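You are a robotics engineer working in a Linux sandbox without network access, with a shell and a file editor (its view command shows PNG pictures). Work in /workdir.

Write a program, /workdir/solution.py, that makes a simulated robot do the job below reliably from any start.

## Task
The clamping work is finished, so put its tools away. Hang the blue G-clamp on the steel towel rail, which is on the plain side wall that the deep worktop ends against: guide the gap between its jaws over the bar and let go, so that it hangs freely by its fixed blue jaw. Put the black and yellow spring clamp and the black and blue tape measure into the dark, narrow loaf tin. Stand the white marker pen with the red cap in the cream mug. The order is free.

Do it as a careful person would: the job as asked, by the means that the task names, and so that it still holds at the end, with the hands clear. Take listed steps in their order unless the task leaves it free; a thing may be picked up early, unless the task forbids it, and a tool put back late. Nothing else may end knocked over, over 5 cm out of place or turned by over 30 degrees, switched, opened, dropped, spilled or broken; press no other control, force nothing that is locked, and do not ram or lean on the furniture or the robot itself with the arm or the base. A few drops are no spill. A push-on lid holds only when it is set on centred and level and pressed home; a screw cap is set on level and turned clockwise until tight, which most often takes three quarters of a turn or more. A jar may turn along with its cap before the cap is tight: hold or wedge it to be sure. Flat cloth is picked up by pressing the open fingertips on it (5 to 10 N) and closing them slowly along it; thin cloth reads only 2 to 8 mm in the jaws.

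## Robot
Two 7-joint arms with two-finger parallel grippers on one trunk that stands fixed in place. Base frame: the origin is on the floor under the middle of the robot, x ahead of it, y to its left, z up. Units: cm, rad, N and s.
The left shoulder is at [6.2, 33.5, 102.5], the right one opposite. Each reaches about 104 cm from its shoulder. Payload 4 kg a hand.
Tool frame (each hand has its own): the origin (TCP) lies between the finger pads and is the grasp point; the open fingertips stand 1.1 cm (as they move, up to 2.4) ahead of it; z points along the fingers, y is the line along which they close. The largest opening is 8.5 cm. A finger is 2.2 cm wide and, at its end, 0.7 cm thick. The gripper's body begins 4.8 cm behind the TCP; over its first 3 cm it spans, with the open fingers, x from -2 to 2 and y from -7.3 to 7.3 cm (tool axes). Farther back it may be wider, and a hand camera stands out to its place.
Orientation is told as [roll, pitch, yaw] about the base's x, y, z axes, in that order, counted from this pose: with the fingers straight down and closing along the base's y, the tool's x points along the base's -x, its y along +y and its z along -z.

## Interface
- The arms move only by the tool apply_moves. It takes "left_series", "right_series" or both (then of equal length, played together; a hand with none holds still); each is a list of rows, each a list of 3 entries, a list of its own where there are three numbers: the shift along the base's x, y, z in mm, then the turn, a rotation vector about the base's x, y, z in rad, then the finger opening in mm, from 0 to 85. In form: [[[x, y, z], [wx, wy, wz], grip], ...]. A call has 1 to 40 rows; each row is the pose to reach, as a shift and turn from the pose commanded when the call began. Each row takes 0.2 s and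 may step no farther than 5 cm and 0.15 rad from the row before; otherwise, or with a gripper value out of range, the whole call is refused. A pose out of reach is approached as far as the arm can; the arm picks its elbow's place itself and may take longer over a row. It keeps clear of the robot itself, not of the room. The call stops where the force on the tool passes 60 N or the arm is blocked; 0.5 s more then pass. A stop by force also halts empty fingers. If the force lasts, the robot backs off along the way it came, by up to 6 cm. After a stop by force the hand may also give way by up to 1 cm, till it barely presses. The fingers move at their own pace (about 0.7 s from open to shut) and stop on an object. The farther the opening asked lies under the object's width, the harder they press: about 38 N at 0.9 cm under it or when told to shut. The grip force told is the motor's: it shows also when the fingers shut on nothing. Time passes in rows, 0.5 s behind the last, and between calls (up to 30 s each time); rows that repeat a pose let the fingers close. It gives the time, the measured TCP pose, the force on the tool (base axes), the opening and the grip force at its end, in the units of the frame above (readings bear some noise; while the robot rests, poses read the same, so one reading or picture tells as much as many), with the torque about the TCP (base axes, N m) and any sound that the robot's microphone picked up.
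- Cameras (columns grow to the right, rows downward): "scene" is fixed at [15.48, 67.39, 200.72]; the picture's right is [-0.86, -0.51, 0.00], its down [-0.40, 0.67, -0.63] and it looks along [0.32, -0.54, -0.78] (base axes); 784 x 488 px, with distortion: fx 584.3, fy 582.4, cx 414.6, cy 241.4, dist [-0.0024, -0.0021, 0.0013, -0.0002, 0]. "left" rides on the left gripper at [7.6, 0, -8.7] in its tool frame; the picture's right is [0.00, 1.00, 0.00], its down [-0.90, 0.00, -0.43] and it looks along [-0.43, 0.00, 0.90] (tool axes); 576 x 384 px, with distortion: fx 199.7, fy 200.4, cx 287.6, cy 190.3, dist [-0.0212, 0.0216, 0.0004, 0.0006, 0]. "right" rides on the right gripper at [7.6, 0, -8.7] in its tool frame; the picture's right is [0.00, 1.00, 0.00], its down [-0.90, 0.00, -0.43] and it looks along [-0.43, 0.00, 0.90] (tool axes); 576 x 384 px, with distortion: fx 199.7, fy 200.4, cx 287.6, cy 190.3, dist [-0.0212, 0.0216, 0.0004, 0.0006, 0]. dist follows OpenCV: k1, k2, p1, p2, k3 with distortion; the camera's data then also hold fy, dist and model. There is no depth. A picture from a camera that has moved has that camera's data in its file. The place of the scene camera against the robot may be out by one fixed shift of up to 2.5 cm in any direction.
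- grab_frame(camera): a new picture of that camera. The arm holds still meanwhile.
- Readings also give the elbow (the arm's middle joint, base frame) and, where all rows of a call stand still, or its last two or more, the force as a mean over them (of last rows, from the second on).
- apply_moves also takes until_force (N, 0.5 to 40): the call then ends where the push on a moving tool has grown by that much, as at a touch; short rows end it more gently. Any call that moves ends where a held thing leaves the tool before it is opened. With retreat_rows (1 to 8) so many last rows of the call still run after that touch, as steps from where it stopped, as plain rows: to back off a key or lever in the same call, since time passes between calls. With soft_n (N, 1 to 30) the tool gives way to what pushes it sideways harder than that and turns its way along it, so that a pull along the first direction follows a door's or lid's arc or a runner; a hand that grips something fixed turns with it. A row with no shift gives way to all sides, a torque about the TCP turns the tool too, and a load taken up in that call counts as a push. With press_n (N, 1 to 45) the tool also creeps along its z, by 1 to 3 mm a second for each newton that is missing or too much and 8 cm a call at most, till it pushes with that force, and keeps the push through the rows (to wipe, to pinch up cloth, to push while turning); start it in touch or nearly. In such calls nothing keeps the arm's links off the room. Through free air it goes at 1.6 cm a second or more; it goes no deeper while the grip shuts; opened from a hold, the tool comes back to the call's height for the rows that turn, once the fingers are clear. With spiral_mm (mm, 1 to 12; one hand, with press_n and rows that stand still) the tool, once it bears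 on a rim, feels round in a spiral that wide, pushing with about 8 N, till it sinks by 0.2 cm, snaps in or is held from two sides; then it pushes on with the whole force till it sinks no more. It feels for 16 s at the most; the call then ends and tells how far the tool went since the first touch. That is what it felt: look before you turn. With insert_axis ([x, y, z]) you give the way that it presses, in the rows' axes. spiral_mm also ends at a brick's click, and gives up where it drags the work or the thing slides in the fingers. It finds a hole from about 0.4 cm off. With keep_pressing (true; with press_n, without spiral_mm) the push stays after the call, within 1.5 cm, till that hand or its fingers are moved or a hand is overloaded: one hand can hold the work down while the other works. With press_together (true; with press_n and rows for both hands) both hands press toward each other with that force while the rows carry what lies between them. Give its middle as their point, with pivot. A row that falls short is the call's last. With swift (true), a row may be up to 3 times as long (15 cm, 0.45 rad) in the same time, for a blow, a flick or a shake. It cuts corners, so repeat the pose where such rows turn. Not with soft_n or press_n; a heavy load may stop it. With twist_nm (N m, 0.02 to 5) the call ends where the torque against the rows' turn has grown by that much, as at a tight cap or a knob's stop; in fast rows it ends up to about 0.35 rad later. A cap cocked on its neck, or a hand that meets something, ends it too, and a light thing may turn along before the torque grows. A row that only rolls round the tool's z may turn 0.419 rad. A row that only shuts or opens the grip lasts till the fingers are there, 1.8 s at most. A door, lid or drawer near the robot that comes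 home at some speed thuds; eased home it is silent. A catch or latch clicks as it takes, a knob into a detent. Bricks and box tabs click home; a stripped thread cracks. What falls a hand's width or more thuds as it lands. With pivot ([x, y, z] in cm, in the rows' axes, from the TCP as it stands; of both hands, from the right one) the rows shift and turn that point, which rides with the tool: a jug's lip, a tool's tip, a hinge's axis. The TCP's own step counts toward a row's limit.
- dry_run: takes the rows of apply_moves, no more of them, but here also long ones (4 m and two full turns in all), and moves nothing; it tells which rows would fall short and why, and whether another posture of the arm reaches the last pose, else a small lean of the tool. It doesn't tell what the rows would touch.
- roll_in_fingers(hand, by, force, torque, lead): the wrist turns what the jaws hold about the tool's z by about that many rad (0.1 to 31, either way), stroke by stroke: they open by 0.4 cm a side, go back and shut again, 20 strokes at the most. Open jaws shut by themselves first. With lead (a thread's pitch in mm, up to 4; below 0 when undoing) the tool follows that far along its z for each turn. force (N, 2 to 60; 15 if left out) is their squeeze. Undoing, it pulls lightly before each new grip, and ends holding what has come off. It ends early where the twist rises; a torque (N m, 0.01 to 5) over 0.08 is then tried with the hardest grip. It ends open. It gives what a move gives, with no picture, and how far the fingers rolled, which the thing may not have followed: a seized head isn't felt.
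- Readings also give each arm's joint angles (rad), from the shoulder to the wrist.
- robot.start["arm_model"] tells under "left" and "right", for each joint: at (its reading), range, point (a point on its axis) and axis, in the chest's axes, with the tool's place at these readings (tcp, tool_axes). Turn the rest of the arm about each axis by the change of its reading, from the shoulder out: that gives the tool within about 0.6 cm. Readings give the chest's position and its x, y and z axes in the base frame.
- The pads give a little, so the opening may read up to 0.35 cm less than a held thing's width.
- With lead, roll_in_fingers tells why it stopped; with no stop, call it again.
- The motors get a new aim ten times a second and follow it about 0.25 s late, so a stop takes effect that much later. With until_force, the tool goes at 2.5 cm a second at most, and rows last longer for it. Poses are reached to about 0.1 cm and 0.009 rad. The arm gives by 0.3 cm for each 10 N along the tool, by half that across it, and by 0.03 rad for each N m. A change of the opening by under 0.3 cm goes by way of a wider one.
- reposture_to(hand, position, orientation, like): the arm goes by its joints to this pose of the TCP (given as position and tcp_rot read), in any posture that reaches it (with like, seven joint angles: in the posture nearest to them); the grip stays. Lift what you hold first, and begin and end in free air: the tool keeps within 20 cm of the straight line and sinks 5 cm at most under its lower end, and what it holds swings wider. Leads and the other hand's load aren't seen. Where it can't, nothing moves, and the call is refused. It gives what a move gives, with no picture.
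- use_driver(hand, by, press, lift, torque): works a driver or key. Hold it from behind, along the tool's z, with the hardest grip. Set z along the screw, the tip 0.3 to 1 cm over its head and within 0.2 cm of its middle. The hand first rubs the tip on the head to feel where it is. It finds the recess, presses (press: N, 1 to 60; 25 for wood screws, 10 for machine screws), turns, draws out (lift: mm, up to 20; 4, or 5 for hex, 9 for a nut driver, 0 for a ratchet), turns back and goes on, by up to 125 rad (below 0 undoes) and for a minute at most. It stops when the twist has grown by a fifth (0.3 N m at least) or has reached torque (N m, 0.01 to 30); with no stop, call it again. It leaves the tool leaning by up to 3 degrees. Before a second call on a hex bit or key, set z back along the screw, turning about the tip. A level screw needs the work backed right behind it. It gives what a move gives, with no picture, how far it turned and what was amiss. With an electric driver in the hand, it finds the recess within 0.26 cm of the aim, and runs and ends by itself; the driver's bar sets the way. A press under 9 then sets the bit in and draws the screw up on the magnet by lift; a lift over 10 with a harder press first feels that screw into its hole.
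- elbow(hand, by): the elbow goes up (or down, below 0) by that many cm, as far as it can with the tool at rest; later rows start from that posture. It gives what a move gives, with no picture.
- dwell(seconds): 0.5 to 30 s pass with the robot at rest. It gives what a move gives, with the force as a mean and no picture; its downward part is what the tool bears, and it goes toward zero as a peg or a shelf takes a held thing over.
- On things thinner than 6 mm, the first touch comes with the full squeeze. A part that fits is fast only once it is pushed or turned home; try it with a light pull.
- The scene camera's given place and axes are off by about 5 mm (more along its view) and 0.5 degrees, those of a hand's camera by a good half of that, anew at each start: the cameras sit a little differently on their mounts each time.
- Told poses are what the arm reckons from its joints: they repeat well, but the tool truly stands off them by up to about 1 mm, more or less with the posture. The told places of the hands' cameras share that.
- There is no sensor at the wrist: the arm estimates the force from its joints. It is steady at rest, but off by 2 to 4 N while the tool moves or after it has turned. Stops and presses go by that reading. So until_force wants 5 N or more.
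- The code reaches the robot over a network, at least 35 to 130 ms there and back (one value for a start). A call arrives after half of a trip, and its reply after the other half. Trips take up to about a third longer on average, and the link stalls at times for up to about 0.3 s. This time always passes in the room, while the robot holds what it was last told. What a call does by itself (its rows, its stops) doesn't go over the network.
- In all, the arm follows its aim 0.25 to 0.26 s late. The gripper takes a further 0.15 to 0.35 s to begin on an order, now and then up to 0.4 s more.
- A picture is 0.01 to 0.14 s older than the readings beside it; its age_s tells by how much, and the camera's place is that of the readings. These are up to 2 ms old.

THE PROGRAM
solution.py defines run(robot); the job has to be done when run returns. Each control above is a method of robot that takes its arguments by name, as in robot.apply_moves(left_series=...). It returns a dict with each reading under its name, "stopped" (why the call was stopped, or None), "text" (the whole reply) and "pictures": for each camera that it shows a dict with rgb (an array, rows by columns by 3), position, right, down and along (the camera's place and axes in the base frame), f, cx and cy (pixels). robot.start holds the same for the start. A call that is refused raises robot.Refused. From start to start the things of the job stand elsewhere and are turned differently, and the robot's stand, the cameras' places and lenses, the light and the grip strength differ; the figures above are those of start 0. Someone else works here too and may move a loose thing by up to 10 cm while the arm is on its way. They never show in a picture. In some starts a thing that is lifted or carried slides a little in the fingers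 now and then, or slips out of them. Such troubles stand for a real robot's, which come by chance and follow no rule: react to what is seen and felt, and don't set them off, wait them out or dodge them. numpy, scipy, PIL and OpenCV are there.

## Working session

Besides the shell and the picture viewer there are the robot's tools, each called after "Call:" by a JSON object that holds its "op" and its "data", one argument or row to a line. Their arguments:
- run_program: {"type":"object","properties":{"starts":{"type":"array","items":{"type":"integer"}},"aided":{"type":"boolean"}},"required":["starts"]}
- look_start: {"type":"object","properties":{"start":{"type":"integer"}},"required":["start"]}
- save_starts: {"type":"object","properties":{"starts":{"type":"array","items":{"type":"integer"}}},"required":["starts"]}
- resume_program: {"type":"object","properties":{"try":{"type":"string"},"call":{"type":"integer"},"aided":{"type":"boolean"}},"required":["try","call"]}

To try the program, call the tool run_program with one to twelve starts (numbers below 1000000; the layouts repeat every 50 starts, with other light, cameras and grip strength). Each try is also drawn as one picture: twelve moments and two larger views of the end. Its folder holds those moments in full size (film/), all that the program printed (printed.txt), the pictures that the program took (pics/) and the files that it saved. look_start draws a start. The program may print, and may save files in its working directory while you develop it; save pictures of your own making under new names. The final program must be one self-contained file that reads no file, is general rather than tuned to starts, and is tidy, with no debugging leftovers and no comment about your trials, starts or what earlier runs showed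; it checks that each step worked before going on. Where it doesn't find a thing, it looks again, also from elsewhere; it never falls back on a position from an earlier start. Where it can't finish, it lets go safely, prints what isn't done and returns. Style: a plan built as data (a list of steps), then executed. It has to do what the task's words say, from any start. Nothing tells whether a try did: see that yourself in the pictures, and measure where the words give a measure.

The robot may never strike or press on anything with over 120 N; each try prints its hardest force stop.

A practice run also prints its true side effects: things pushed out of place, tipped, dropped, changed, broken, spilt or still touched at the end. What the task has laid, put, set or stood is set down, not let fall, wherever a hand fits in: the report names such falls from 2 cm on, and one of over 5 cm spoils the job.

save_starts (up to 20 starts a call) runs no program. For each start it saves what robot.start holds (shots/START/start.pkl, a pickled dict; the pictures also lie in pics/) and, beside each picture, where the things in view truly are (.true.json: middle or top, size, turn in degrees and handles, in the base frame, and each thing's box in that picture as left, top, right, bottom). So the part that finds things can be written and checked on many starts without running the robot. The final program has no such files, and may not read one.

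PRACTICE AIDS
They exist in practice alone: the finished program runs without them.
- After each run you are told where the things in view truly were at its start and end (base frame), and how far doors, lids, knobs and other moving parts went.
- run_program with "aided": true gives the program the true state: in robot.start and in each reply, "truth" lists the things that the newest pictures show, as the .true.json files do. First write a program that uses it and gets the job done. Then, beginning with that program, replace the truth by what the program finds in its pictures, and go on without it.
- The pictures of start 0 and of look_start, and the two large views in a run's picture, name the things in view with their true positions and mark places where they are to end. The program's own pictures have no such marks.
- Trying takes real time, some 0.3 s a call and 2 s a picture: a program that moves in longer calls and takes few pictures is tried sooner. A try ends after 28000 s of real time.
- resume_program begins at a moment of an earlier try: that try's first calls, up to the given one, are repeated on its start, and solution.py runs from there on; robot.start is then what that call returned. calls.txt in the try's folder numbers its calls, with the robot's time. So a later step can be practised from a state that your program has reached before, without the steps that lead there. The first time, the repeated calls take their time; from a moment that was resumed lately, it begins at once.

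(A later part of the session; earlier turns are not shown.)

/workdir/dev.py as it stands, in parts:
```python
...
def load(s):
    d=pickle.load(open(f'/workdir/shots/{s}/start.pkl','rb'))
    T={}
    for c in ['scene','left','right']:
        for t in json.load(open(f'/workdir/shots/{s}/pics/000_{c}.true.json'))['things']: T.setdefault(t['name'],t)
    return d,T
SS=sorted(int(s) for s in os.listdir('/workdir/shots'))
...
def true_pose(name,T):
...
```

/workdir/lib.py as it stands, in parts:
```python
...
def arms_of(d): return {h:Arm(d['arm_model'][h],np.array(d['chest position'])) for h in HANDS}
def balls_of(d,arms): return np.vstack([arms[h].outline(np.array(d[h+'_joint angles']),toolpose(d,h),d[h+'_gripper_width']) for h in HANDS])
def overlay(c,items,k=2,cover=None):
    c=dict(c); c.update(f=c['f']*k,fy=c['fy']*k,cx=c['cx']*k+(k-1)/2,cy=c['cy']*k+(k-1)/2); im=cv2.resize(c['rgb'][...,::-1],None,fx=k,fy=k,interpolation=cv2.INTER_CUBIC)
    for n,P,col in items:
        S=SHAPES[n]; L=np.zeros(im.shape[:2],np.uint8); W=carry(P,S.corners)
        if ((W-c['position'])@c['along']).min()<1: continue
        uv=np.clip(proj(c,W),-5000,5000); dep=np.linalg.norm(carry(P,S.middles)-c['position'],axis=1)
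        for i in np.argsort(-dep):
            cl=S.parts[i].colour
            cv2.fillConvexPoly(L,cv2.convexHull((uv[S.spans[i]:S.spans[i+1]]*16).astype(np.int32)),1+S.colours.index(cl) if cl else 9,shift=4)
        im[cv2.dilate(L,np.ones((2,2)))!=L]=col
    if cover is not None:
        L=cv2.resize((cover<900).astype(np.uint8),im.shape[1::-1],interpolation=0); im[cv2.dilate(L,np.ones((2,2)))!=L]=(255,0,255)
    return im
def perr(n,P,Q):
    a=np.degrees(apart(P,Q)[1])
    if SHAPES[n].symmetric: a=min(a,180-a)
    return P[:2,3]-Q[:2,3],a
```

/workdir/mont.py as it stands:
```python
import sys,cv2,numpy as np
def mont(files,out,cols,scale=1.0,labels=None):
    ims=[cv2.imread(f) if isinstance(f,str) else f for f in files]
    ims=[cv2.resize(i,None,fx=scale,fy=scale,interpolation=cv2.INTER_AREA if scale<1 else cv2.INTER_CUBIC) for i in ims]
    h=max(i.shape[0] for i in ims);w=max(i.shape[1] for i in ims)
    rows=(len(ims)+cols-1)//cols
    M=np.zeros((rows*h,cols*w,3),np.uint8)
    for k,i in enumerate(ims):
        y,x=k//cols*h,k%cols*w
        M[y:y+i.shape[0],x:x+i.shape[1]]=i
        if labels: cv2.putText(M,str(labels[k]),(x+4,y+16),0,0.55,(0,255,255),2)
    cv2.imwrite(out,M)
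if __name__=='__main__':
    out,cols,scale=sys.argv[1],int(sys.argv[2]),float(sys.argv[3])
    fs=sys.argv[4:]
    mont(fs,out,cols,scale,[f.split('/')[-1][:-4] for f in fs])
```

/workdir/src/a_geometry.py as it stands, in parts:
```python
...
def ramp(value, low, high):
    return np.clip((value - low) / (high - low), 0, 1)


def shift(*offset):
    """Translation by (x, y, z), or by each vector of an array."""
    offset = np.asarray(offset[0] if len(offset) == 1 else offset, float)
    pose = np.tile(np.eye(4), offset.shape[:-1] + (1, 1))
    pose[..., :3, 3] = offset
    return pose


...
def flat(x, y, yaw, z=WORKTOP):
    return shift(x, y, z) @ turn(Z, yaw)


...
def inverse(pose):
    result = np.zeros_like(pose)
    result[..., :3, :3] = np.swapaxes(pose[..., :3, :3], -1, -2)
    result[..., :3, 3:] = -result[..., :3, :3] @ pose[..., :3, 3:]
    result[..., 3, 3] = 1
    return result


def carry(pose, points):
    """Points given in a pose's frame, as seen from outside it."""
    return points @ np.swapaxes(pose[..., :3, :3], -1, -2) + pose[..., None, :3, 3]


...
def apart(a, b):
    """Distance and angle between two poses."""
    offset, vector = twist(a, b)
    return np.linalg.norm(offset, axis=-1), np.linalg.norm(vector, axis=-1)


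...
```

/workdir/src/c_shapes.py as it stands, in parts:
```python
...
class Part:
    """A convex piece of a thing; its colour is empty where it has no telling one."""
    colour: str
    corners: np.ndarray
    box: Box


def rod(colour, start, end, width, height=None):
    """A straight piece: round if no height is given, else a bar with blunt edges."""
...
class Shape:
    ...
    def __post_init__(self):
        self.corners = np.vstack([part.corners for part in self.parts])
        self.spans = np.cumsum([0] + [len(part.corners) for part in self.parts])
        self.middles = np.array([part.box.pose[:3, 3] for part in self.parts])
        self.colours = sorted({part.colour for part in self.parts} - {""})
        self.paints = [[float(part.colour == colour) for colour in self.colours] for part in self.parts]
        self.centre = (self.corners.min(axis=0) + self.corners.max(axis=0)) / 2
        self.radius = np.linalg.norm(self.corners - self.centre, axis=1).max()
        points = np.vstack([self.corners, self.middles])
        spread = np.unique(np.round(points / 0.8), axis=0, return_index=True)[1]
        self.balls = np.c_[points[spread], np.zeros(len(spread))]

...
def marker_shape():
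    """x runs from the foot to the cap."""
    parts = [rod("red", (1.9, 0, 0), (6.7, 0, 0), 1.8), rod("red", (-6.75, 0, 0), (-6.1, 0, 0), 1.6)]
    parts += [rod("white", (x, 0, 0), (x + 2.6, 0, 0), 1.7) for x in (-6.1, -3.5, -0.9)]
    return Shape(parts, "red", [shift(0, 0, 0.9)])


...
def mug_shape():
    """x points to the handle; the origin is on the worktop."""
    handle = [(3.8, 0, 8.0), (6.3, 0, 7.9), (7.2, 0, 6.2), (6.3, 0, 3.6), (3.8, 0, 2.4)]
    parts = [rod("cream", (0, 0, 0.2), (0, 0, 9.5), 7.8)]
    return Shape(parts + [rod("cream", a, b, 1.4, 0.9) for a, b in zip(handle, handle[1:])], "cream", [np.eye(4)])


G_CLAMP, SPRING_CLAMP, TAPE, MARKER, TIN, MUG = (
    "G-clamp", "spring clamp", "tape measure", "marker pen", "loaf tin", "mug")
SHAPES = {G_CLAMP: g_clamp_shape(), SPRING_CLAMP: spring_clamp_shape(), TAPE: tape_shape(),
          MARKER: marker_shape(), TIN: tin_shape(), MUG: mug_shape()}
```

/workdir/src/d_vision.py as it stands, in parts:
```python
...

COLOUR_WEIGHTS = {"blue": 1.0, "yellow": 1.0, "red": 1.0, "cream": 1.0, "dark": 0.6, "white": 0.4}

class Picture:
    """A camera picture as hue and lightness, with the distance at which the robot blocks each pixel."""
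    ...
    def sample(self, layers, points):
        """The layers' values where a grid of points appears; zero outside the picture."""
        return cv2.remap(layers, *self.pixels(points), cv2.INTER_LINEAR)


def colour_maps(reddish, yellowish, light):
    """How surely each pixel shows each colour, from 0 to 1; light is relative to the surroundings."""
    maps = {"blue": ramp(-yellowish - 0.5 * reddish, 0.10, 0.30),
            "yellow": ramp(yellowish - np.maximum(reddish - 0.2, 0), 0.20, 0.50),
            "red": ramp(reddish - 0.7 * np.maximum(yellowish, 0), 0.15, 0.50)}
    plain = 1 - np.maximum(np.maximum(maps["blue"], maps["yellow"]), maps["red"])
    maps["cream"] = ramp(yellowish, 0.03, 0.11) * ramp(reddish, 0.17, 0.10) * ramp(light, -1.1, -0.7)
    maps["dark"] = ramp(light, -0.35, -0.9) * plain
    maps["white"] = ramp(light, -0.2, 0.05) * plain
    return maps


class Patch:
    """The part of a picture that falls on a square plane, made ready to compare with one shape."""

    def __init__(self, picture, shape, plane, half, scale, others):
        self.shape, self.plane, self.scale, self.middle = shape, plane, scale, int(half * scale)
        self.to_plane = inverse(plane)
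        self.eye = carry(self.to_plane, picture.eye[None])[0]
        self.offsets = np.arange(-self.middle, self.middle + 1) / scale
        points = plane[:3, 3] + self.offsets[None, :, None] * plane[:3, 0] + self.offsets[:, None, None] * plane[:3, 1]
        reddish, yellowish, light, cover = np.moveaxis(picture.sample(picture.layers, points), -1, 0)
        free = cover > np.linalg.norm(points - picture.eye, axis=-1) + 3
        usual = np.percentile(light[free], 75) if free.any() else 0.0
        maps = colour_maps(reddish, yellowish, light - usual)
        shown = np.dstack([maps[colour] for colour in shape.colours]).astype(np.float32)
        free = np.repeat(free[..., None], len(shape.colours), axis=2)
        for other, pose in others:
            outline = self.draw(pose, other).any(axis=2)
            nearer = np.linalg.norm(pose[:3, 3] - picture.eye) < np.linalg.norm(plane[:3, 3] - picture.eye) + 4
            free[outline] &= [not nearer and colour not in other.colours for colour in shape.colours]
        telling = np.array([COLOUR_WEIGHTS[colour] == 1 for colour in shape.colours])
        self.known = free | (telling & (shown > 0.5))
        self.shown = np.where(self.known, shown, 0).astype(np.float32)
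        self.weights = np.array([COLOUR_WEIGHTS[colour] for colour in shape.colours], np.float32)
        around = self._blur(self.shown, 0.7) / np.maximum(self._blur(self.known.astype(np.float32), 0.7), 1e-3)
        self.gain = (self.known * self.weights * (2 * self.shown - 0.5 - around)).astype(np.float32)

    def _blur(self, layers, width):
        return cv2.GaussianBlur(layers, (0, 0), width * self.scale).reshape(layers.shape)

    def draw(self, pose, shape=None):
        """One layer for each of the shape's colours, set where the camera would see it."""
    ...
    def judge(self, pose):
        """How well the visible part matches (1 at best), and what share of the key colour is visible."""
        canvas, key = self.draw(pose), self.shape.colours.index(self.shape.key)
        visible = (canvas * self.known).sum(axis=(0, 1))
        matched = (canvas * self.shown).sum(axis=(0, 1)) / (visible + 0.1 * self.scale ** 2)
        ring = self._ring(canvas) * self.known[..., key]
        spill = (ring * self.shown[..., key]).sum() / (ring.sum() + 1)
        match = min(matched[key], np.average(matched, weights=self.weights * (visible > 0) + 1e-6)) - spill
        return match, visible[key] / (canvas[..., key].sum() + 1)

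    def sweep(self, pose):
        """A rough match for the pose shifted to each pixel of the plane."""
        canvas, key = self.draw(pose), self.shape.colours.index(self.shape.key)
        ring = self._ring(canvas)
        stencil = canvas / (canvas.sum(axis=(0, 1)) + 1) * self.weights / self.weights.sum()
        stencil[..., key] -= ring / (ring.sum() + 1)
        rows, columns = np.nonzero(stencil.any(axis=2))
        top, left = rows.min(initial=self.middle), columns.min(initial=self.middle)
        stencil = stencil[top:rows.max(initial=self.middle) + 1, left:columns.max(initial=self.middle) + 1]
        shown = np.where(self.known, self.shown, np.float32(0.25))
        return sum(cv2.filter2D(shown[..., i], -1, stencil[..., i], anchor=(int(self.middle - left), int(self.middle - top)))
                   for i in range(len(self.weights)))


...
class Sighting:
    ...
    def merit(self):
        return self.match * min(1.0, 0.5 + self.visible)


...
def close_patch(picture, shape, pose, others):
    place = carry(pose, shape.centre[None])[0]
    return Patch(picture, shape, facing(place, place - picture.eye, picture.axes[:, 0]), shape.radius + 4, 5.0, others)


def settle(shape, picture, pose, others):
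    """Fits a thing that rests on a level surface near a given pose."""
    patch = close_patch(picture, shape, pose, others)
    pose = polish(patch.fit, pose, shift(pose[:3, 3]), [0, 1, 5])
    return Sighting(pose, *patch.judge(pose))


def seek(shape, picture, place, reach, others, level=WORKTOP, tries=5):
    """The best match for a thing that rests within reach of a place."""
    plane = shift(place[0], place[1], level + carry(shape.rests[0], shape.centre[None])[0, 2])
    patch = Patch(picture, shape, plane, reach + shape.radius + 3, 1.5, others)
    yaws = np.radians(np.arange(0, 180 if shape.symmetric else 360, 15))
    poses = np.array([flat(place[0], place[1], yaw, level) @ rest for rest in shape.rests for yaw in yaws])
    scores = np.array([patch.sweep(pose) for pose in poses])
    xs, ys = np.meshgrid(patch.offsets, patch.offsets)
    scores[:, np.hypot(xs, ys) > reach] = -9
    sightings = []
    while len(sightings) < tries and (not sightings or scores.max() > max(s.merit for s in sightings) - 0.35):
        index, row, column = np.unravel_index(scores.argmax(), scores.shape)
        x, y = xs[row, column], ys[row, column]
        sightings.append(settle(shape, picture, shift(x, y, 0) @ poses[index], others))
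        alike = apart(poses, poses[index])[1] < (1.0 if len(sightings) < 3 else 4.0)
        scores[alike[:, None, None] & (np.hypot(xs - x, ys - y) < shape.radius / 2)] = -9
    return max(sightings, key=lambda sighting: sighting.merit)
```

View /workdir/view/a.png

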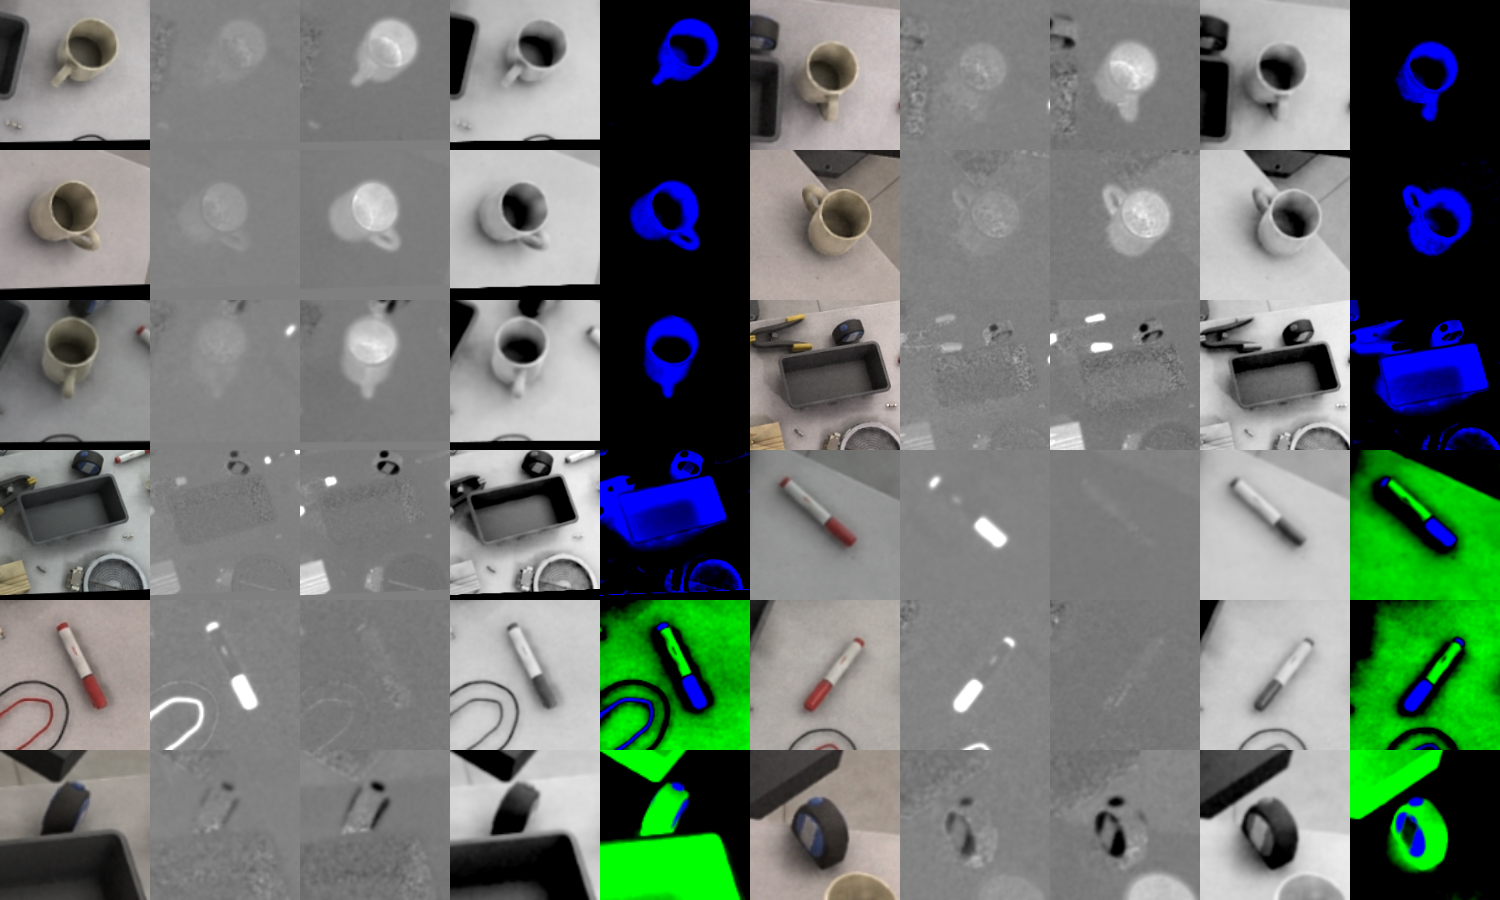

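```bash
cd /workdir && python - <<'E'
s=open('src/c_shapes.py').read()
s=s.replace('''"""A convex piece of a thing; its colour is empty where it has no telling one."""''','''"""A convex piece of a thing, with the names of the telling colours that it shows."""''')
s=s.replace('''sorted({part.colour for part in self.parts} - {""})''','''sorted({colour for part in self.parts for colour in part.colour.split()})''')
s=s.replace('''float(part.colour == colour)''','''float(colour in part.colour.split())''')
s=s.replace('''rod("red", (-6.75, 0, 0), (-6.1, 0, 0), 1.6)''','''rod("red red-dot", (-6.75, 0, 0), (-6.1, 0, 0), 1.6)''')
s=s.replace('''parts = [rod("cream", (0, 0, 0.2), (0, 0, 9.5), 7.8)]''','''parts = [rod("cream", (0, 0, 0.2), (0, 0, 9.5), 7.8), rod("cream shaded", (0, 0, 9.4), (0, 0, 9.5), 6.8)]''')
open('src/c_shapes.py','w').write(s)
s=open('src/d_vision.py').read()
s=s.replace('''COLOUR_WEIGHTS = {"blue": 1.0, "yellow": 1.0, "red": 1.0, "cream": 1.0, "dark": 0.6, "white": 0.4}''','''COLOUR_WEIGHTS = {"blue": 1.0, "yellow": 1.0, "red": 1.0, "red-dot": 1.0, "cream": 1.0,
                  "dark": 0.6, "shaded": 0.5, "white": 0.4}''')
a=s.index('def colour_maps'); b=s.index('class Patch')
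s=s[:a]+'''def colour_maps(reddish, yellowish, light, glint):
    """How surely each pixel shows each colour, from 0 to 1.

    light is relative to the wider surroundings, glint to the nearest ones.
    """
    blue = ramp(-yellowish - 0.5 * reddish, 0.10, 0.30)
    yellow = ramp(yellowish - np.maximum(reddish - 0.2, 0), 0.20, 0.50)
    red = ramp(reddish - 0.7 * np.maximum(yellowish, 0), 0.15, 0.50)
    cream = ramp(yellowish, 0.03, 0.11) * ramp(reddish - 0.4 * yellowish, 0.14, 0.06)
    plain = 1 - np.maximum(np.maximum(blue, yellow), red)
    return {"blue": blue, "yellow": yellow, "red": red, "red-dot": red, "cream": cream,
            "shaded": cream * ramp(light, -0.15, -0.5), "dark": plain * ramp(light, -0.35, -0.85),
            "white": plain * ramp(glint, 0.0, 0.08)}


'''+s[b:]
s=s.replace('light - usual)','light - usual, light - self._blur(light, 1.2))')
a=s.index('        free = np.repeat'); b=s.index('        self.shown = np.where')
s=s[:a]+'''        telling = np.array([COLOUR_WEIGHTS[colour] == 1 for colour in shape.colours])
        self.known = free[..., None] | (telling & (shown > 0.5))
        for other, pose in others:
            outline = cv2.dilate(self.draw(pose, other).max(axis=2), np.ones((3, 3))) > 0
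            if np.linalg.norm(pose[:3, 3] - picture.eye) < np.linalg.norm(plane[:3, 3] - picture.eye) + 4:
                self.known[outline] &= telling & (shown[outline] > 0.5)
            self.known[outline] &= [colour not in other.colours for colour in shape.colours]
'''+s[b:]
a=s.index('def seek(')
s=s[:a]+'''def guesses(shape, picture, place, reach, others, level):
    """Rough matches (score, pose) for a thing that rests within reach of a place."""
    plane = shift(place[0], place[1], level + carry(shape.rests[0], shape.centre[None])[0, 2])
    patch = Patch(picture, shape, plane, reach + shape.radius + 3, 1.5, others)
    if patch.shown[..., shape.colours.index(shape.key)].max() < 0.5:
        return
    yaws = np.radians(np.arange(0, 180 if shape.symmetric else 360, 15))
    poses = np.array([flat(place[0], place[1], yaw, level) @ rest for rest in shape.rests for yaw in yaws])
    scores = np.array([patch.sweep(pose) for pose in poses])
    xs, ys = np.meshgrid(patch.offsets, patch.offsets)
    scores[:, np.maximum(abs(xs), abs(ys)) > reach] = -9
    for _ in range(4):
        index, row, column = np.unravel_index(scores.argmax(), scores.shape)
        x, y = xs[row, column], ys[row, column]
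        yield scores[index, row, column], shift(x, y, 0) @ poses[index]
        alike = apart(poses, poses[index])[1] < 1.0
        scores[alike[:, None, None] & (np.hypot(xs - x, ys - y) < shape.radius / 2)] = -9


def seek(shape, picture, places, reach, others, level=WORKTOP):
    """The best match for a thing that rests near one of the places, if anything there has its colour."""
    rough = sorted((guess for place in places for guess in guesses(shape, picture, place, reach, others, level)),
                   key=lambda guess: -guess[0])
    sightings = [settle(shape, picture, pose, others) for score, pose in rough[:7] if score > rough[0][0] - 0.25]
    return max(sightings, key=lambda sighting: sighting.merit, default=Sighting(None, 0.0, 0.0))
'''
open('src/d_vision.py','w').write(s)
s=open('lib.py').read()
s=s.replace("1+S.colours.index(cl) if cl else 9","1+S.colours.index(cl.split()[-1]) if cl else 9").replace("im[cv2.dilate(L,np.ones((2,2)))!=L]=col","im[cv2.morphologyEx(L,cv2.MORPH_GRADIENT,np.ones((2,2)))>0]=col").replace("im[cv2.dilate(L,np.ones((2,2)))!=L]=(255","im[cv2.morphologyEx(L,cv2.MORPH_GRADIENT,np.ones((2,2)))>0]=(255")
open('lib.py','w').write(s)
E
cat > tv1.py <<'E'
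from lib import *
ORDER=[G_CLAMP,MUG,SPRING_CLAMP,TAPE,TIN,MARKER]
M={n:[] for n in ORDER}
for s in map(int,sys.argv[1:]) if len(sys.argv)>1 else SS:
    d,T=load(s); arms=arms_of(d); t0=time.time(); p=Picture(d['pictures']['scene'],balls_of(d,arms)); found={}; out=[]
    places=[(x,y) for x in (30,58,86) for y in np.arange(-98,99,28) if np.hypot(x-6,abs(y)-33)<95]
    for n in ORDER+[SPRING_CLAMP,TAPE]:
        found[n]=seek(SHAPES[n],p,places,15,[(SHAPES[k],v.pose) for k,v in found.items() if v.merit>.4 and k!=n])
    E={n:perr(n,found[n].pose,true_pose(n,T)) for n in ORDER if true_pose(n,T) is not None}
    off=np.median([e[0] for e in E.values()],axis=0)
    for n in E: M[n].append(found[n].merit)
    bad=['%s %.1f/%d m%.2f v%.1f|'%(n[:2],np.linalg.norm(e[0]-off),e[1],found[n].match,found[n].visible) for n,e in E.items() if np.linalg.norm(e[0]-off)>1.5 or e[1]>20]
    if bad: print(s,'%.1fs'%(time.time()-t0),*bad)
    cv2.imwrite(f'view/s{s}.png',overlay(d['pictures']['scene'],[(n,v.pose,(0,255,0)) for n,v in found.items()],1,p.cover))
for n in M: print(n,np.percentile(M[n],[0,10,50,100]))
E
python tv1.py
```

```text
1 4.7s ma 5.3/126 m0.85 v0.1|
4 5.4s mu 0.2/38 m0.91 v1.0| ma 35.4/71 m0.73 v0.3|
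7 5.3s ma 88.4/92 m0.26 v0.3|
8 4.0s mu 0.7/152 m0.89 v1.0| ma 33.0/34 m0.40 v0.1|
9 4.0s ma 8.5/55 m0.80 v0.1|
11 5.1s ma 8.8/142 m0.47 v0.8|
12 5.9s ma 8.2/89 m0.57 v0.3|
15 4.4s ma 35.1/122 m0.70 v0.2|
16 4.1s sp 11.9/47 m0.11 v1.0| ma 9.3/30 m0.17 v1.0|
19 5.3s ma 3.8/179 m0.24 v1.0|
22 5.5s ma 10.3/71 m0.74 v0.1|
27 6.1s mu 104.8/172 m0.61 v1.0|
28 5.0s ma 3.9/177 m0.24 v1.0|
30 5.0s ma 10.3/77 m0.69 v0.1|
31 5.2s ma 8.7/35 m0.80 v0.2|
33 5.1s ma 42.2/161 m0.77 v0.1|
35 4.8s mu 0.3/61 m0.90 v1.0|
36 4.4s ma 12.5/6 m0.62 v0.2|
38 4.3s ma 12.6/157 m0.63 v0.1|
G-clamp [0.8  0.84 0.88 0.92]
mug [0.61 0.85 0.89 0.92]
spring clamp [0.11 0.61 0.78 0.9 ]
tape measure [0.46 0.64 0.8  0.9 ]
loaf tin [0.62 0.74 0.84 0.91]
marker pen [0.17 0.24 0.63 0.79]
```

```bash
cd /workdir && sed -i 's/"red red-dot"/"red"/' src/c_shapes.py && python - <<'E'
s=open('src/d_vision.py').read()
s=s.replace('''"red-dot": 1.0, "cream": 1.0,
                  "dark": 0.6, "shaded": 0.5, "white": 0.4}''','''"cream": 1.0, "dark": 0.6, "shaded": 0.5, "white": 0.5}''').replace('"red-dot": red, ','')
s=s.replace("min(1.0, 0.5 + self.visible)","min(1.0, 0.2 + self.visible)")
open('src/d_vision.py','w').write(s)
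E
python tv1.py
```

```text
1 3.8s ma 21.3/141 m0.00 v0.1|
4 5.1s mu 0.2/38 m0.91 v1.0|
8 4.0s mu 0.7/152 m0.89 v1.0| ma 33.0/30 m0.35 v0.1|
9 4.1s ma 8.3/165 m0.68 v1.0|
11 4.8s ma 8.4/177 m0.67 v1.0|
13 6.2s ma 8.9/177 m0.86 v0.8|
15 5.4s ma 8.4/179 m0.82 v0.7|
16 4.7s sp 11.9/47 m0.11 v1.0|
19 4.2s ma 9.0/175 m0.83 v0.8|
27 5.6s mu 104.9/172 m0.61 v1.0| ma 8.8/179 m0.84 v0.8|
28 4.5s ma 8.8/179 m0.85 v0.8|
35 5.4s mu 0.3/61 m0.90 v1.0|
36 4.6s ma 8.5/172 m0.78 v0.9|
38 3.6s ma 27.7/23 m0.00 v0.2|
G-clamp [0.8  0.84 0.88 0.92]
mug [0.61 0.85 0.89 0.92]
spring clamp [0.11 0.53 0.77 0.9 ]
tape measure [0.46 0.64 0.8  0.9 ]
loaf tin [0.62 0.74 0.84 0.91]
marker pen [0.   0.68 0.76 0.86]
```

```bash
cd /workdir && python - <<'E'
s=open('src/d_vision.py').read()
s=s.replace("return self.match * min(1.0, 0.2 + self.visible)","return self.match * self.visible + min(self.match, 0.25) * (1 - self.visible)")
s=s.replace("return match, visible[key] / (canvas[..., key].sum() + 1)","return match, np.average(visible / (canvas.sum(axis=(0, 1)) + 1), weights=self.weights)")
s=s.replace("and what share of the key colour is visible","and what share of the thing is visible")
open('src/d_vision.py','w').write(s)
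E
cat > tv3.py <<'E'
from lib import *
for n in SHAPES:
    A=np.array([true_pose(n,load(s)[1])[:2,3] for s in SS if true_pose(n,load(s)[1]) is not None]); print(n,A.min(0),A.max(0))
for s,n in [(1,MARKER),(8,MARKER),(38,MARKER),(9,MARKER),(11,MARKER),(16,SPRING_CLAMP),(27,MUG)]:
    d,T=load(s); p=Picture(d['pictures']['scene'],balls_of(d,arms_of(d))); P=true_pose(n,T)
    oth=[(SHAPES[k],true_pose(k,T)) for k in SHAPES if k!=n and true_pose(k,T) is not None]
    print(s,n,P[:2,3])
    for sc,G in guesses(SHAPES[n],p,P[:2,3]+[5,7],15,oth,90):
        v=settle(SHAPES[n],p,G,oth); print('   %.2f'%sc,perr(n,G,P),perr(n,v.pose,P),'%.2f %.2f'%(v.match,v.visible))
E
python tv3.py
```

```text
G-clamp [ 54.7 -35.9] [90.7 32.8]
spring clamp [ 39.31 -10.2 ] [75.55 46.28]
tape measure [18.8  6. ] [76.  66.3]
marker pen [ 6.2 27. ] [76.3 82. ]
loaf tin [41.7  0. ] [89. 63.]
mug [11.8 18.4] [88.  76.6]
1 marker pen [40.6 49.9]
   0.31 (array([ 1.  , 21.67]), np.float64(147.0)) (array([ 1.16, 21.56]), np.float64(146.0138574700218)) 0.00 0.35
   0.31 (array([ 7.67, 17.  ]), np.float64(147.0)) (array([ 7.88, 16.86]), np.float64(146.2222110620922)) 0.00 0.35
   0.31 (array([ 7., 13.]), np.float64(168.0)) (array([ 6.26, 12.87]), np.float64(148.44653095515181)) 0.00 0.35
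   0.30 (array([ 4.33, 19.  ]), np.float64(147.0)) (array([ 4.34, 19.14]), np.float64(145.4526602754955)) 0.00 0.39
8 marker pen [ 6.2 69.5]
   0.64 (array([-1.  , -0.33]), np.float64(0.9999999999999902)) (array([-1.15, -0.15]), np.float64(1.8644053766658033)) 0.70 1.00
   0.46 (array([-3.  ,  8.33]), np.float64(151.0)) (array([-4.55,  7.84]), np.float64(173.19243207039653)) 0.54 1.00
   0.45 (array([-7.67,  6.33]), np.float64(149.00000000000003)) (array([-6.82,  5.96]), np.float64(147.4837503421823)) 0.58 1.00
   0.36 (array([-4.33,  1.  ]), np.float64(43.99999999999999)) (array([-1.08, -0.15]), np.float64(2.009650671169188)) 0.71 1.00
38 marker pen [ 6.4 82. ]
   0.57 (array([0.33, 0.33]), np.float64(6.000000000000008)) (array([0.57, 0.28]), np.float64(2.260273303338101)) 0.73 1.00
   0.53 (array([-4.33,  6.33]), np.float64(171.00000000000003)) (array([-4.33,  7.2 ]), np.float64(179.29271861805944)) 0.61 1.00
   0.42 (array([3., 3.]), np.float64(38.99999999999999)) (array([2.49, 1.93]), np.float64(25.52642490306508)) 0.54 1.00
   0.38 (array([-1.67,  9.  ]), np.float64(144.00000000000003)) (array([-4.19,  7.34]), np.float64(178.0987934498625)) 0.60 1.00
9 marker pen [14.  69.7]
   0.65 (array([ 3.67, -6.33]), np.float64(158.00000000000003)) (array([ 3.71, -6.67]), np.float64(165.0983927694195)) 0.68 1.00
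   0.59 (array([-2.33, -0.33]), np.float64(21.999999999999993)) (array([-2.41, -0.89]), np.float64(27.23073811685211)) 0.60 1.00
   0.46 (array([-1.  , -6.33]), np.float64(126.99999999999999)) (array([-0.77, -5.58]), np.float64(126.47299209151038)) 0.40 1.00
   0.45 (array([1.67, 1.67]), np.float64(23.00000000000001)) (array([1.06, 1.22]), np.float64(21.17968054742876)) 0.49 1.00
11 marker pen [ 9.  56.9]
   0.62 (array([ 4.33, -7.67]), np.float64(179.0)) (array([ 4.33, -8.02]), np.float64(177.25121391660687)) 0.67 1.00
   0.61 (array([-1.67, -1.67]), np.float64(1.0000000000000182)) (array([-1.99, -1.78]), np.float64(0.15108208424292366)) 0.74 1.00
   0.39 (array([-3.67, -7.  ]), np.float64(58.99999999999999)) (array([-3.75, -7.37]), np.float64(60.62989557423064)) 0.31 1.00
   0.39 (array([-0.33, -6.33]), np.float64(74.0)) (array([-0.65, -6.63]), np.float64(66.14602341737313)) 0.29 1.00
16 spring clamp [63.97 13.91]
   0.41 (array([ 1.  , -0.33]), np.float64(0.9999999999999992)) (array([ 1.35, -0.44]), np.float64(2.485572432447676)) 0.76 0.63
   0.38 (array([-9.67,  0.33]), np.float64(31.0)) (array([-10.71,   0.25]), np.float64(38.97185880800309)) 0.17 1.00
   0.33 (array([-9.67, -1.67]), np.float64(121.0)) (array([-15.74,   3.65]), np.float64(84.31561509679679)) 0.00 1.00
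   0.31 (array([-9.67,  7.  ]), np.float64(121.0)) (array([-14.06,   7.08]), np.float64(122.62066903273056)) 0.00 0.92
27 mug [11.8  72.91]
   0.87 (array([-1.  , -1.67]), np.float64(4.000000000000015)) (array([-0.72, -1.69]), np.float64(3.9047188925108838)) 0.89 1.00
   0.80 (array([-1.  , -2.33]), np.float64(85.99999999999999)) (array([-0.7 , -1.75]), np.float64(90.39529825067304)) 0.82 1.00
   0.79 (array([-1.  , -1.67]), np.float64(94.0)) (array([-0.66, -1.76]), np.float64(89.90360612413244)) 0.81 1.00
   0.77 (array([-0.33, -2.33]), np.float64(146.0)) (array([-0.64, -1.73]), np.float64(134.4076734249242)) 0.78 1.00
```

```bash
cd /workdir && sed -i 's/rod("red", (-6.75/rod("red red-dot", (-6.75/' src/c_shapes.py && python - <<'E'
s=open('src/d_vision.py').read()
s=s.replace('''"cream": 1.0, "dark": 0.6, "shaded": 0.5, "white": 0.5}''','''"red-dot": 1.0, "cream": 1.0,
                  "dark": 0.6, "shaded": 0.5, "white": 0.5}''').replace('"red": red, ','"red": red, "red-dot": red, ')
s=s.replace('''        usual = np.percentile(light[free], 75) if free.any() else 0.0
        maps = colour_maps(reddish, yellowish, light - usual, light - self._blur(light, 1.2))''','''        light = np.where(free, light - np.percentile(light[free], 75), 0) if free.any() else 0 * light
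        maps = colour_maps(reddish, yellowish, light, light - self._blur(light, 1.2))''')
s=s.replace('''        stencil = canvas / (canvas.sum(axis=(0, 1)) + 1) * self.weights / self.weights.sum()
''','''        areas = canvas.sum(axis=(0, 1))
        weights = self.weights * (areas > 3 * self.scale ** 2)
        stencil = canvas / (areas + 1) * weights / (weights.sum() + 0.01)
''')
open('src/d_vision.py','w').write(s)
s=open('tv1.py').read()
s=s.replace("(30,58,86)","(15,45,75,105)").replace("np.arange(-98,99,28) if np.hypot(x-6,abs(y)-33)<95","np.arange(-105,106,30) if 15<np.hypot(x-6,abs(y)-33)<100").replace("places,15","places,16")
s=s.replace("        found[n]=seek(SHAPES[n],p,places,16,[(SHAPES[k],v.pose) for k,v in found.items() if v.merit>.4 and k!=n])","""        oth=[(SHAPES[k],v.pose) for k,v in found.items() if v.merit>.45 and k!=n]
        if n in found and found[n].merit>.45: found[n]=settle(SHAPES[n],p,found[n].pose,oth)
        else: found[n]=seek(SHAPES[n],p,places,16,oth)""").replace("+[SPRING_CLAMP,TAPE]","*2")
open('tv1.py','w').write(s)
E
python tv1.py
```

```text
2 3.8s ma 30.8/100 m0.56 v1.0|
6 3.4s ma 34.1/162 m0.34 v0.8|
7 5.4s ta 3.2/122 m0.45 v0.9|
8 3.6s mu 0.6/153 m0.90 v1.0|
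9 2.7s ma 8.2/164 m0.45 v1.0|
11 2.9s ma 4.0/146 m0.11 v1.0|
19 3.1s mu 0.4/32 m0.91 v1.0|
25 2.6s ta 0.4/90 m0.57 v0.9| ma 9.2/47 m0.79 v0.6|
35 4.1s ma 4.2/137 m0.80 v0.7|
G-clamp [0.8  0.84 0.88 0.92]
mug [0.83 0.85 0.88 0.92]
spring clamp [0.51 0.55 0.76 0.9 ]
tape measure [0.43 0.61 0.77 0.89]
loaf tin [0.64 0.73 0.83 0.91]
marker pen [0.11 0.51 0.66 0.79]
```

```bash
cd /workdir && cat > tv2.py <<'E'
from lib import *
ims=[]
for s,n in [(2,MARKER),(6,MARKER),(9,MARKER),(11,MARKER),(25,MARKER),(35,MARKER),(7,TAPE),(25,TAPE),(0,MARKER)]:
    d,T=load(s); c=d['pictures']['scene']; p=Picture(c,balls_of(d,arms_of(d))); P=true_pose(n,T)
    off=settle(SHAPES[G_CLAMP],p,true_pose(G_CLAMP,T),[]).pose[:3,3]-true_pose(G_CLAMP,T)[:3,3]
    v=settle(SHAPES[n],p,shift(off)@P,[]); P=v.pose
    pa=close_patch(p,SHAPES[n],P,[]); pl=pa.plane; pts=pl[:3,3]+pa.offsets[None,:,None]*pl[:3,0]+pa.offsets[:,None,None]*pl[:3,1]
    rgb=p.sample(c['rgb'][...,::-1].copy(),pts)
    sh=np.zeros_like(rgb); sh[...,:pa.shown.shape[2]]=pa.shown*255
    cv=pa.draw(P); dr=np.zeros_like(rgb); dr[...,:cv.shape[2]]=cv*255
    print(s,'%.2f %.2f'%(v.match,v.visible),(cv*pa.shown).sum((0,1))/cv.sum((0,1)))
    ims+=[cv2.resize(i,(200,200)) for i in (rgb,sh,dr)]
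mont(ims,'view/a.png',9)
E
python tv2.py
```

```text
2 0.72 0.99 [0.74 0.69 0.74]
6 0.71 0.98 [0.77 0.71 0.73]
9 0.70 0.99 [0.79 0.61 0.75]
11 0.64 0.98 [0.75 0.5  0.73]
25 0.69 0.99 [0.69 0.59 0.77]
35 0.63 0.98 [0.79 0.47 0.71]
7 0.83 1.00 [0.84 0.86]
25 0.86 1.00 [0.87 0.84]
0 0.79 0.99 [0.84 0.77 0.76]
```

View /workdir/view/a.png

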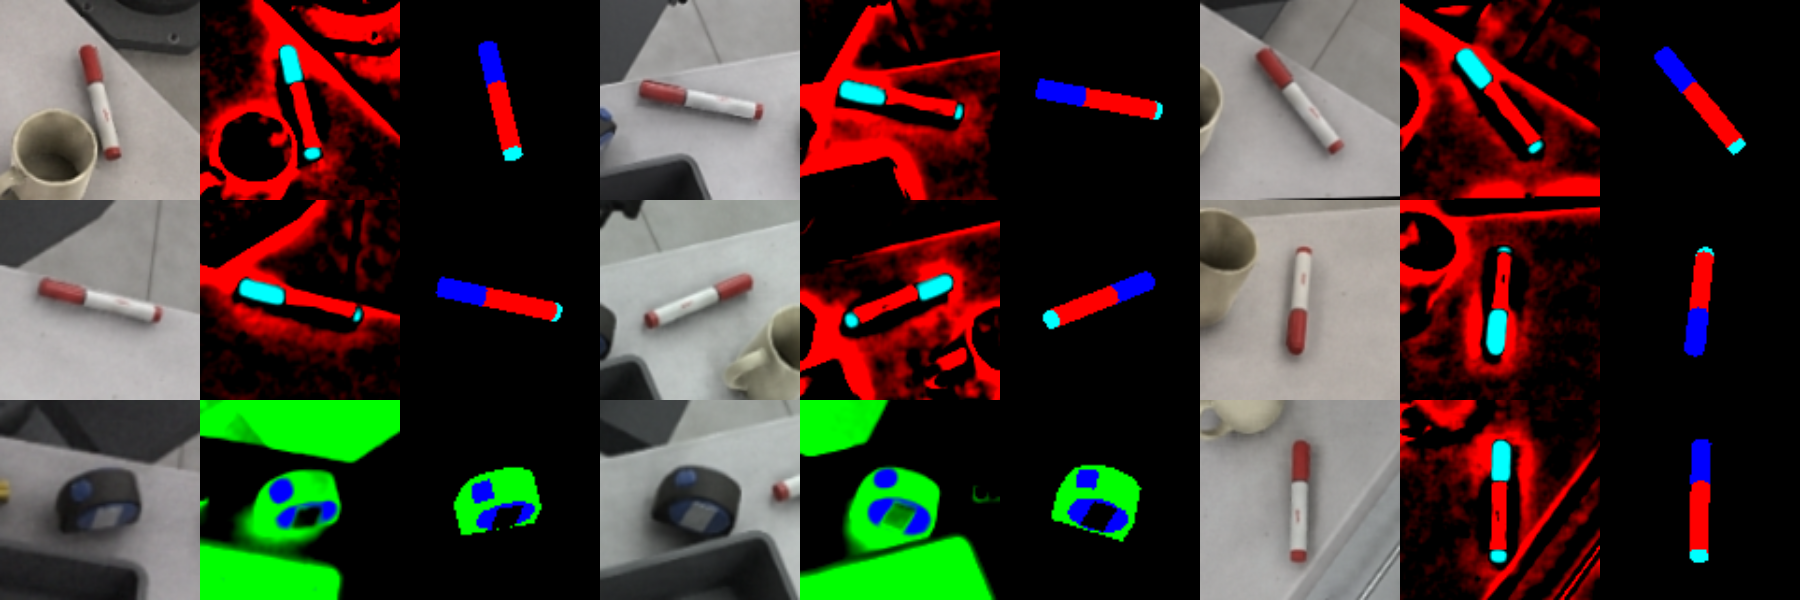

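```bash
cd /workdir && python - <<'E'
s=open('src/d_vision.py').read()
s=s.replace("reach + shape.radius + 3, 1.5, others)","reach + shape.radius + 3, min(2.5, 22 / shape.radius), others)")
s=s.replace('"white": 0.5}','"white": 0.3}').replace("min(self.match, 0.25)","min(self.match, 0.15)").replace("360, 15))","360, 12))").replace("rough[:7]","rough[:8]").replace("[1] < 1.0","[1] < 0.7").replace("range(4):\n        index","range(5):\n        index")
open('src/d_vision.py','w').write(s)
E
sed -i 's/rod("red red-dot", (-6.75, 0, 0), (-6.1, 0, 0), 1.6)/rod("red red-dot", (-6.75, 0, 0), (-6.1, 0, 0), 1.4)/; s/(6.7, 0, 0), 1.8)/(6.6, 0, 0), 1.7)/; s/(x + 2.6, 0, 0), 1.7)/(x + 2.6, 0, 0), 1.6)/' src/c_shapes.py; python tv1.py
```

```text
7 12.4s ta 3.3/132 m0.62 v0.9|
8 9.1s mu 0.6/152 m0.90 v1.0|
G-clamp [0.81 0.84 0.88 0.92]
mug [0.82 0.85 0.89 0.92]
spring clamp [0.47 0.52 0.77 0.89]
tape measure [0.49 0.63 0.77 0.89]
loaf tin [0.62 0.72 0.83 0.91]
marker pen [0.5  0.65 0.73 0.83]
```

```bash
cd /workdir && cat > tv4.py <<'E'
from lib import *
L=pickle.load(open('runs/003_start29/log.pkl','rb')); d,T=load(29); arms=arms_of(d); ims=[]
rng=np.random.default_rng(0)
for i,(tag,cam,r) in enumerate(L):
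    c=r['pictures'][cam]
    if cam=='scene': continue
    C=shift(c['position']); C[:3,:3]=np.array([c['right'],c['down'],c['along']]).T; tool=C@inverse(CAMERA_IN_TOOL)
    b=arms[cam].outline(np.zeros(7),tool,8.5); b=b[b[:,3]<5]
    p=Picture(c,b); out=[]; it=[]
    for n in SHAPES:
        P=true_pose(n,T); dist=np.linalg.norm(P[:3,3]-p.eye)
        oth=[(SHAPES[k],true_pose(k,T)) for k in SHAPES if k!=n]
        if dist>55 or close_patch(p,SHAPES[n],P,oth).judge(P)[1]<.5: continue
        v=seek(SHAPES[n],p,[P[:2,3]+rng.uniform(-9,9,2)],14,oth)
        if v.pose is None: out.append(n[:2]+' none'); continue
        e=perr(n,v.pose,P); out.append('%s d%d %.2f/%d m%.2f v%.1f|'%(n[:2],dist,np.linalg.norm(e[0]),e[1],v.match,v.visible)); it.append((n,v.pose,(0,255,0)))
    print(i,*out); ims.append(overlay(c,it,1,p.cover))
mont(ims[2:14],'view/a.png',4,0.8)
E
python tv4.py
```

```text
0 G- d26 0.03/0 m0.90 v1.0| sp d34 0.39/0 m0.81 v0.8| lo d43 7.45/69 m0.71 v0.9|
1 G- d16 0.08/0 m0.90 v1.0|
2 G- d13 0.11/0 m0.92 v1.0|
3 G- d14 0.15/0 m0.91 v1.0|
4 G- d14 0.03/0 m0.92 v1.0| sp d20 0.89/7 m0.90 v0.6|
5 G- d31 0.13/1 m0.91 v1.0| sp d27 0.20/0 m0.81 v1.0| ta d32 0.31/0 m0.81 v1.0| lo d34 1.22/0 m0.77 v0.9|
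6 G- d30 0.24/0 m0.91 v0.9| sp d19 0.15/0 m0.83 v1.0| ta d22 0.23/2 m0.81 v1.0| lo d26 1.23/8 m0.67 v0.8|
7 G- d49 0.32/0 m0.88 v1.0| sp d36 0.25/0 m0.81 v1.0| ta d31 0.21/2 m0.54 v1.0| ma d41 0.07/0 m0.77 v1.0| lo d38 0.66/2 m0.79 v1.0| mu d50 0.35/1 m0.90 v1.0|
8 sp d25 0.24/0 m0.80 v1.0| ta d18 0.06/0 m0.74 v1.0| ma d32 0.03/0 m0.82 v1.0| lo d27 1.25/8 m0.75 v0.9|
9 sp d29 0.18/0 m0.75 v0.9| ta d20 0.16/0 m0.62 v1.0| ma d27 0.06/0 m0.82 v1.0| lo d29 0.44/1 m0.74 v0.8| mu d37 0.72/6 m0.76 v0.5|
10 G- d46 0.26/1 m0.89 v0.6| sp d33 0.23/0 m0.83 v0.6| ma d37 0.17/1 m0.78 v1.0| lo d31 0.44/1 m0.77 v1.0|
11 G- d41 0.07/1 m0.89 v0.6| sp d29 0.27/0 m0.81 v0.8| ta d25 0.27/0 m0.86 v0.9| ma d38 0.09/0 m0.85 v1.0| lo d29 0.16/1 m0.78 v1.0|
12 sp d44 0.27/0 m0.71 v0.6| ta d34 0.31/0 m0.79 v0.9| ma d32 0.05/0 m0.80 v1.0| lo d39 0.74/0 m0.77 v1.0| mu d38 0.11/0 m0.92 v1.0|
13 ma d22 0.08/0 m0.86 v1.0| lo d36 7.12/67 m0.77 v0.8| mu d26 0.20/57 m0.92 v1.0|
14 ma d26 0.13/0 m0.84 v1.0| lo d41 0.44/2 m0.78 v0.7| mu d28 0.13/0 m0.92 v1.0|
15 ma d26 0.14/0 m0.86 v1.0| lo d41 9.14/87 m0.63 v0.9| mu d28 0.17/1 m0.92 v1.0|
16 ma d32 0.11/0 m0.80 v1.0| lo d50 4.50/36 m0.68 v0.9| mu d33 0.15/3 m0.89 v1.0|
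17
18
19
```

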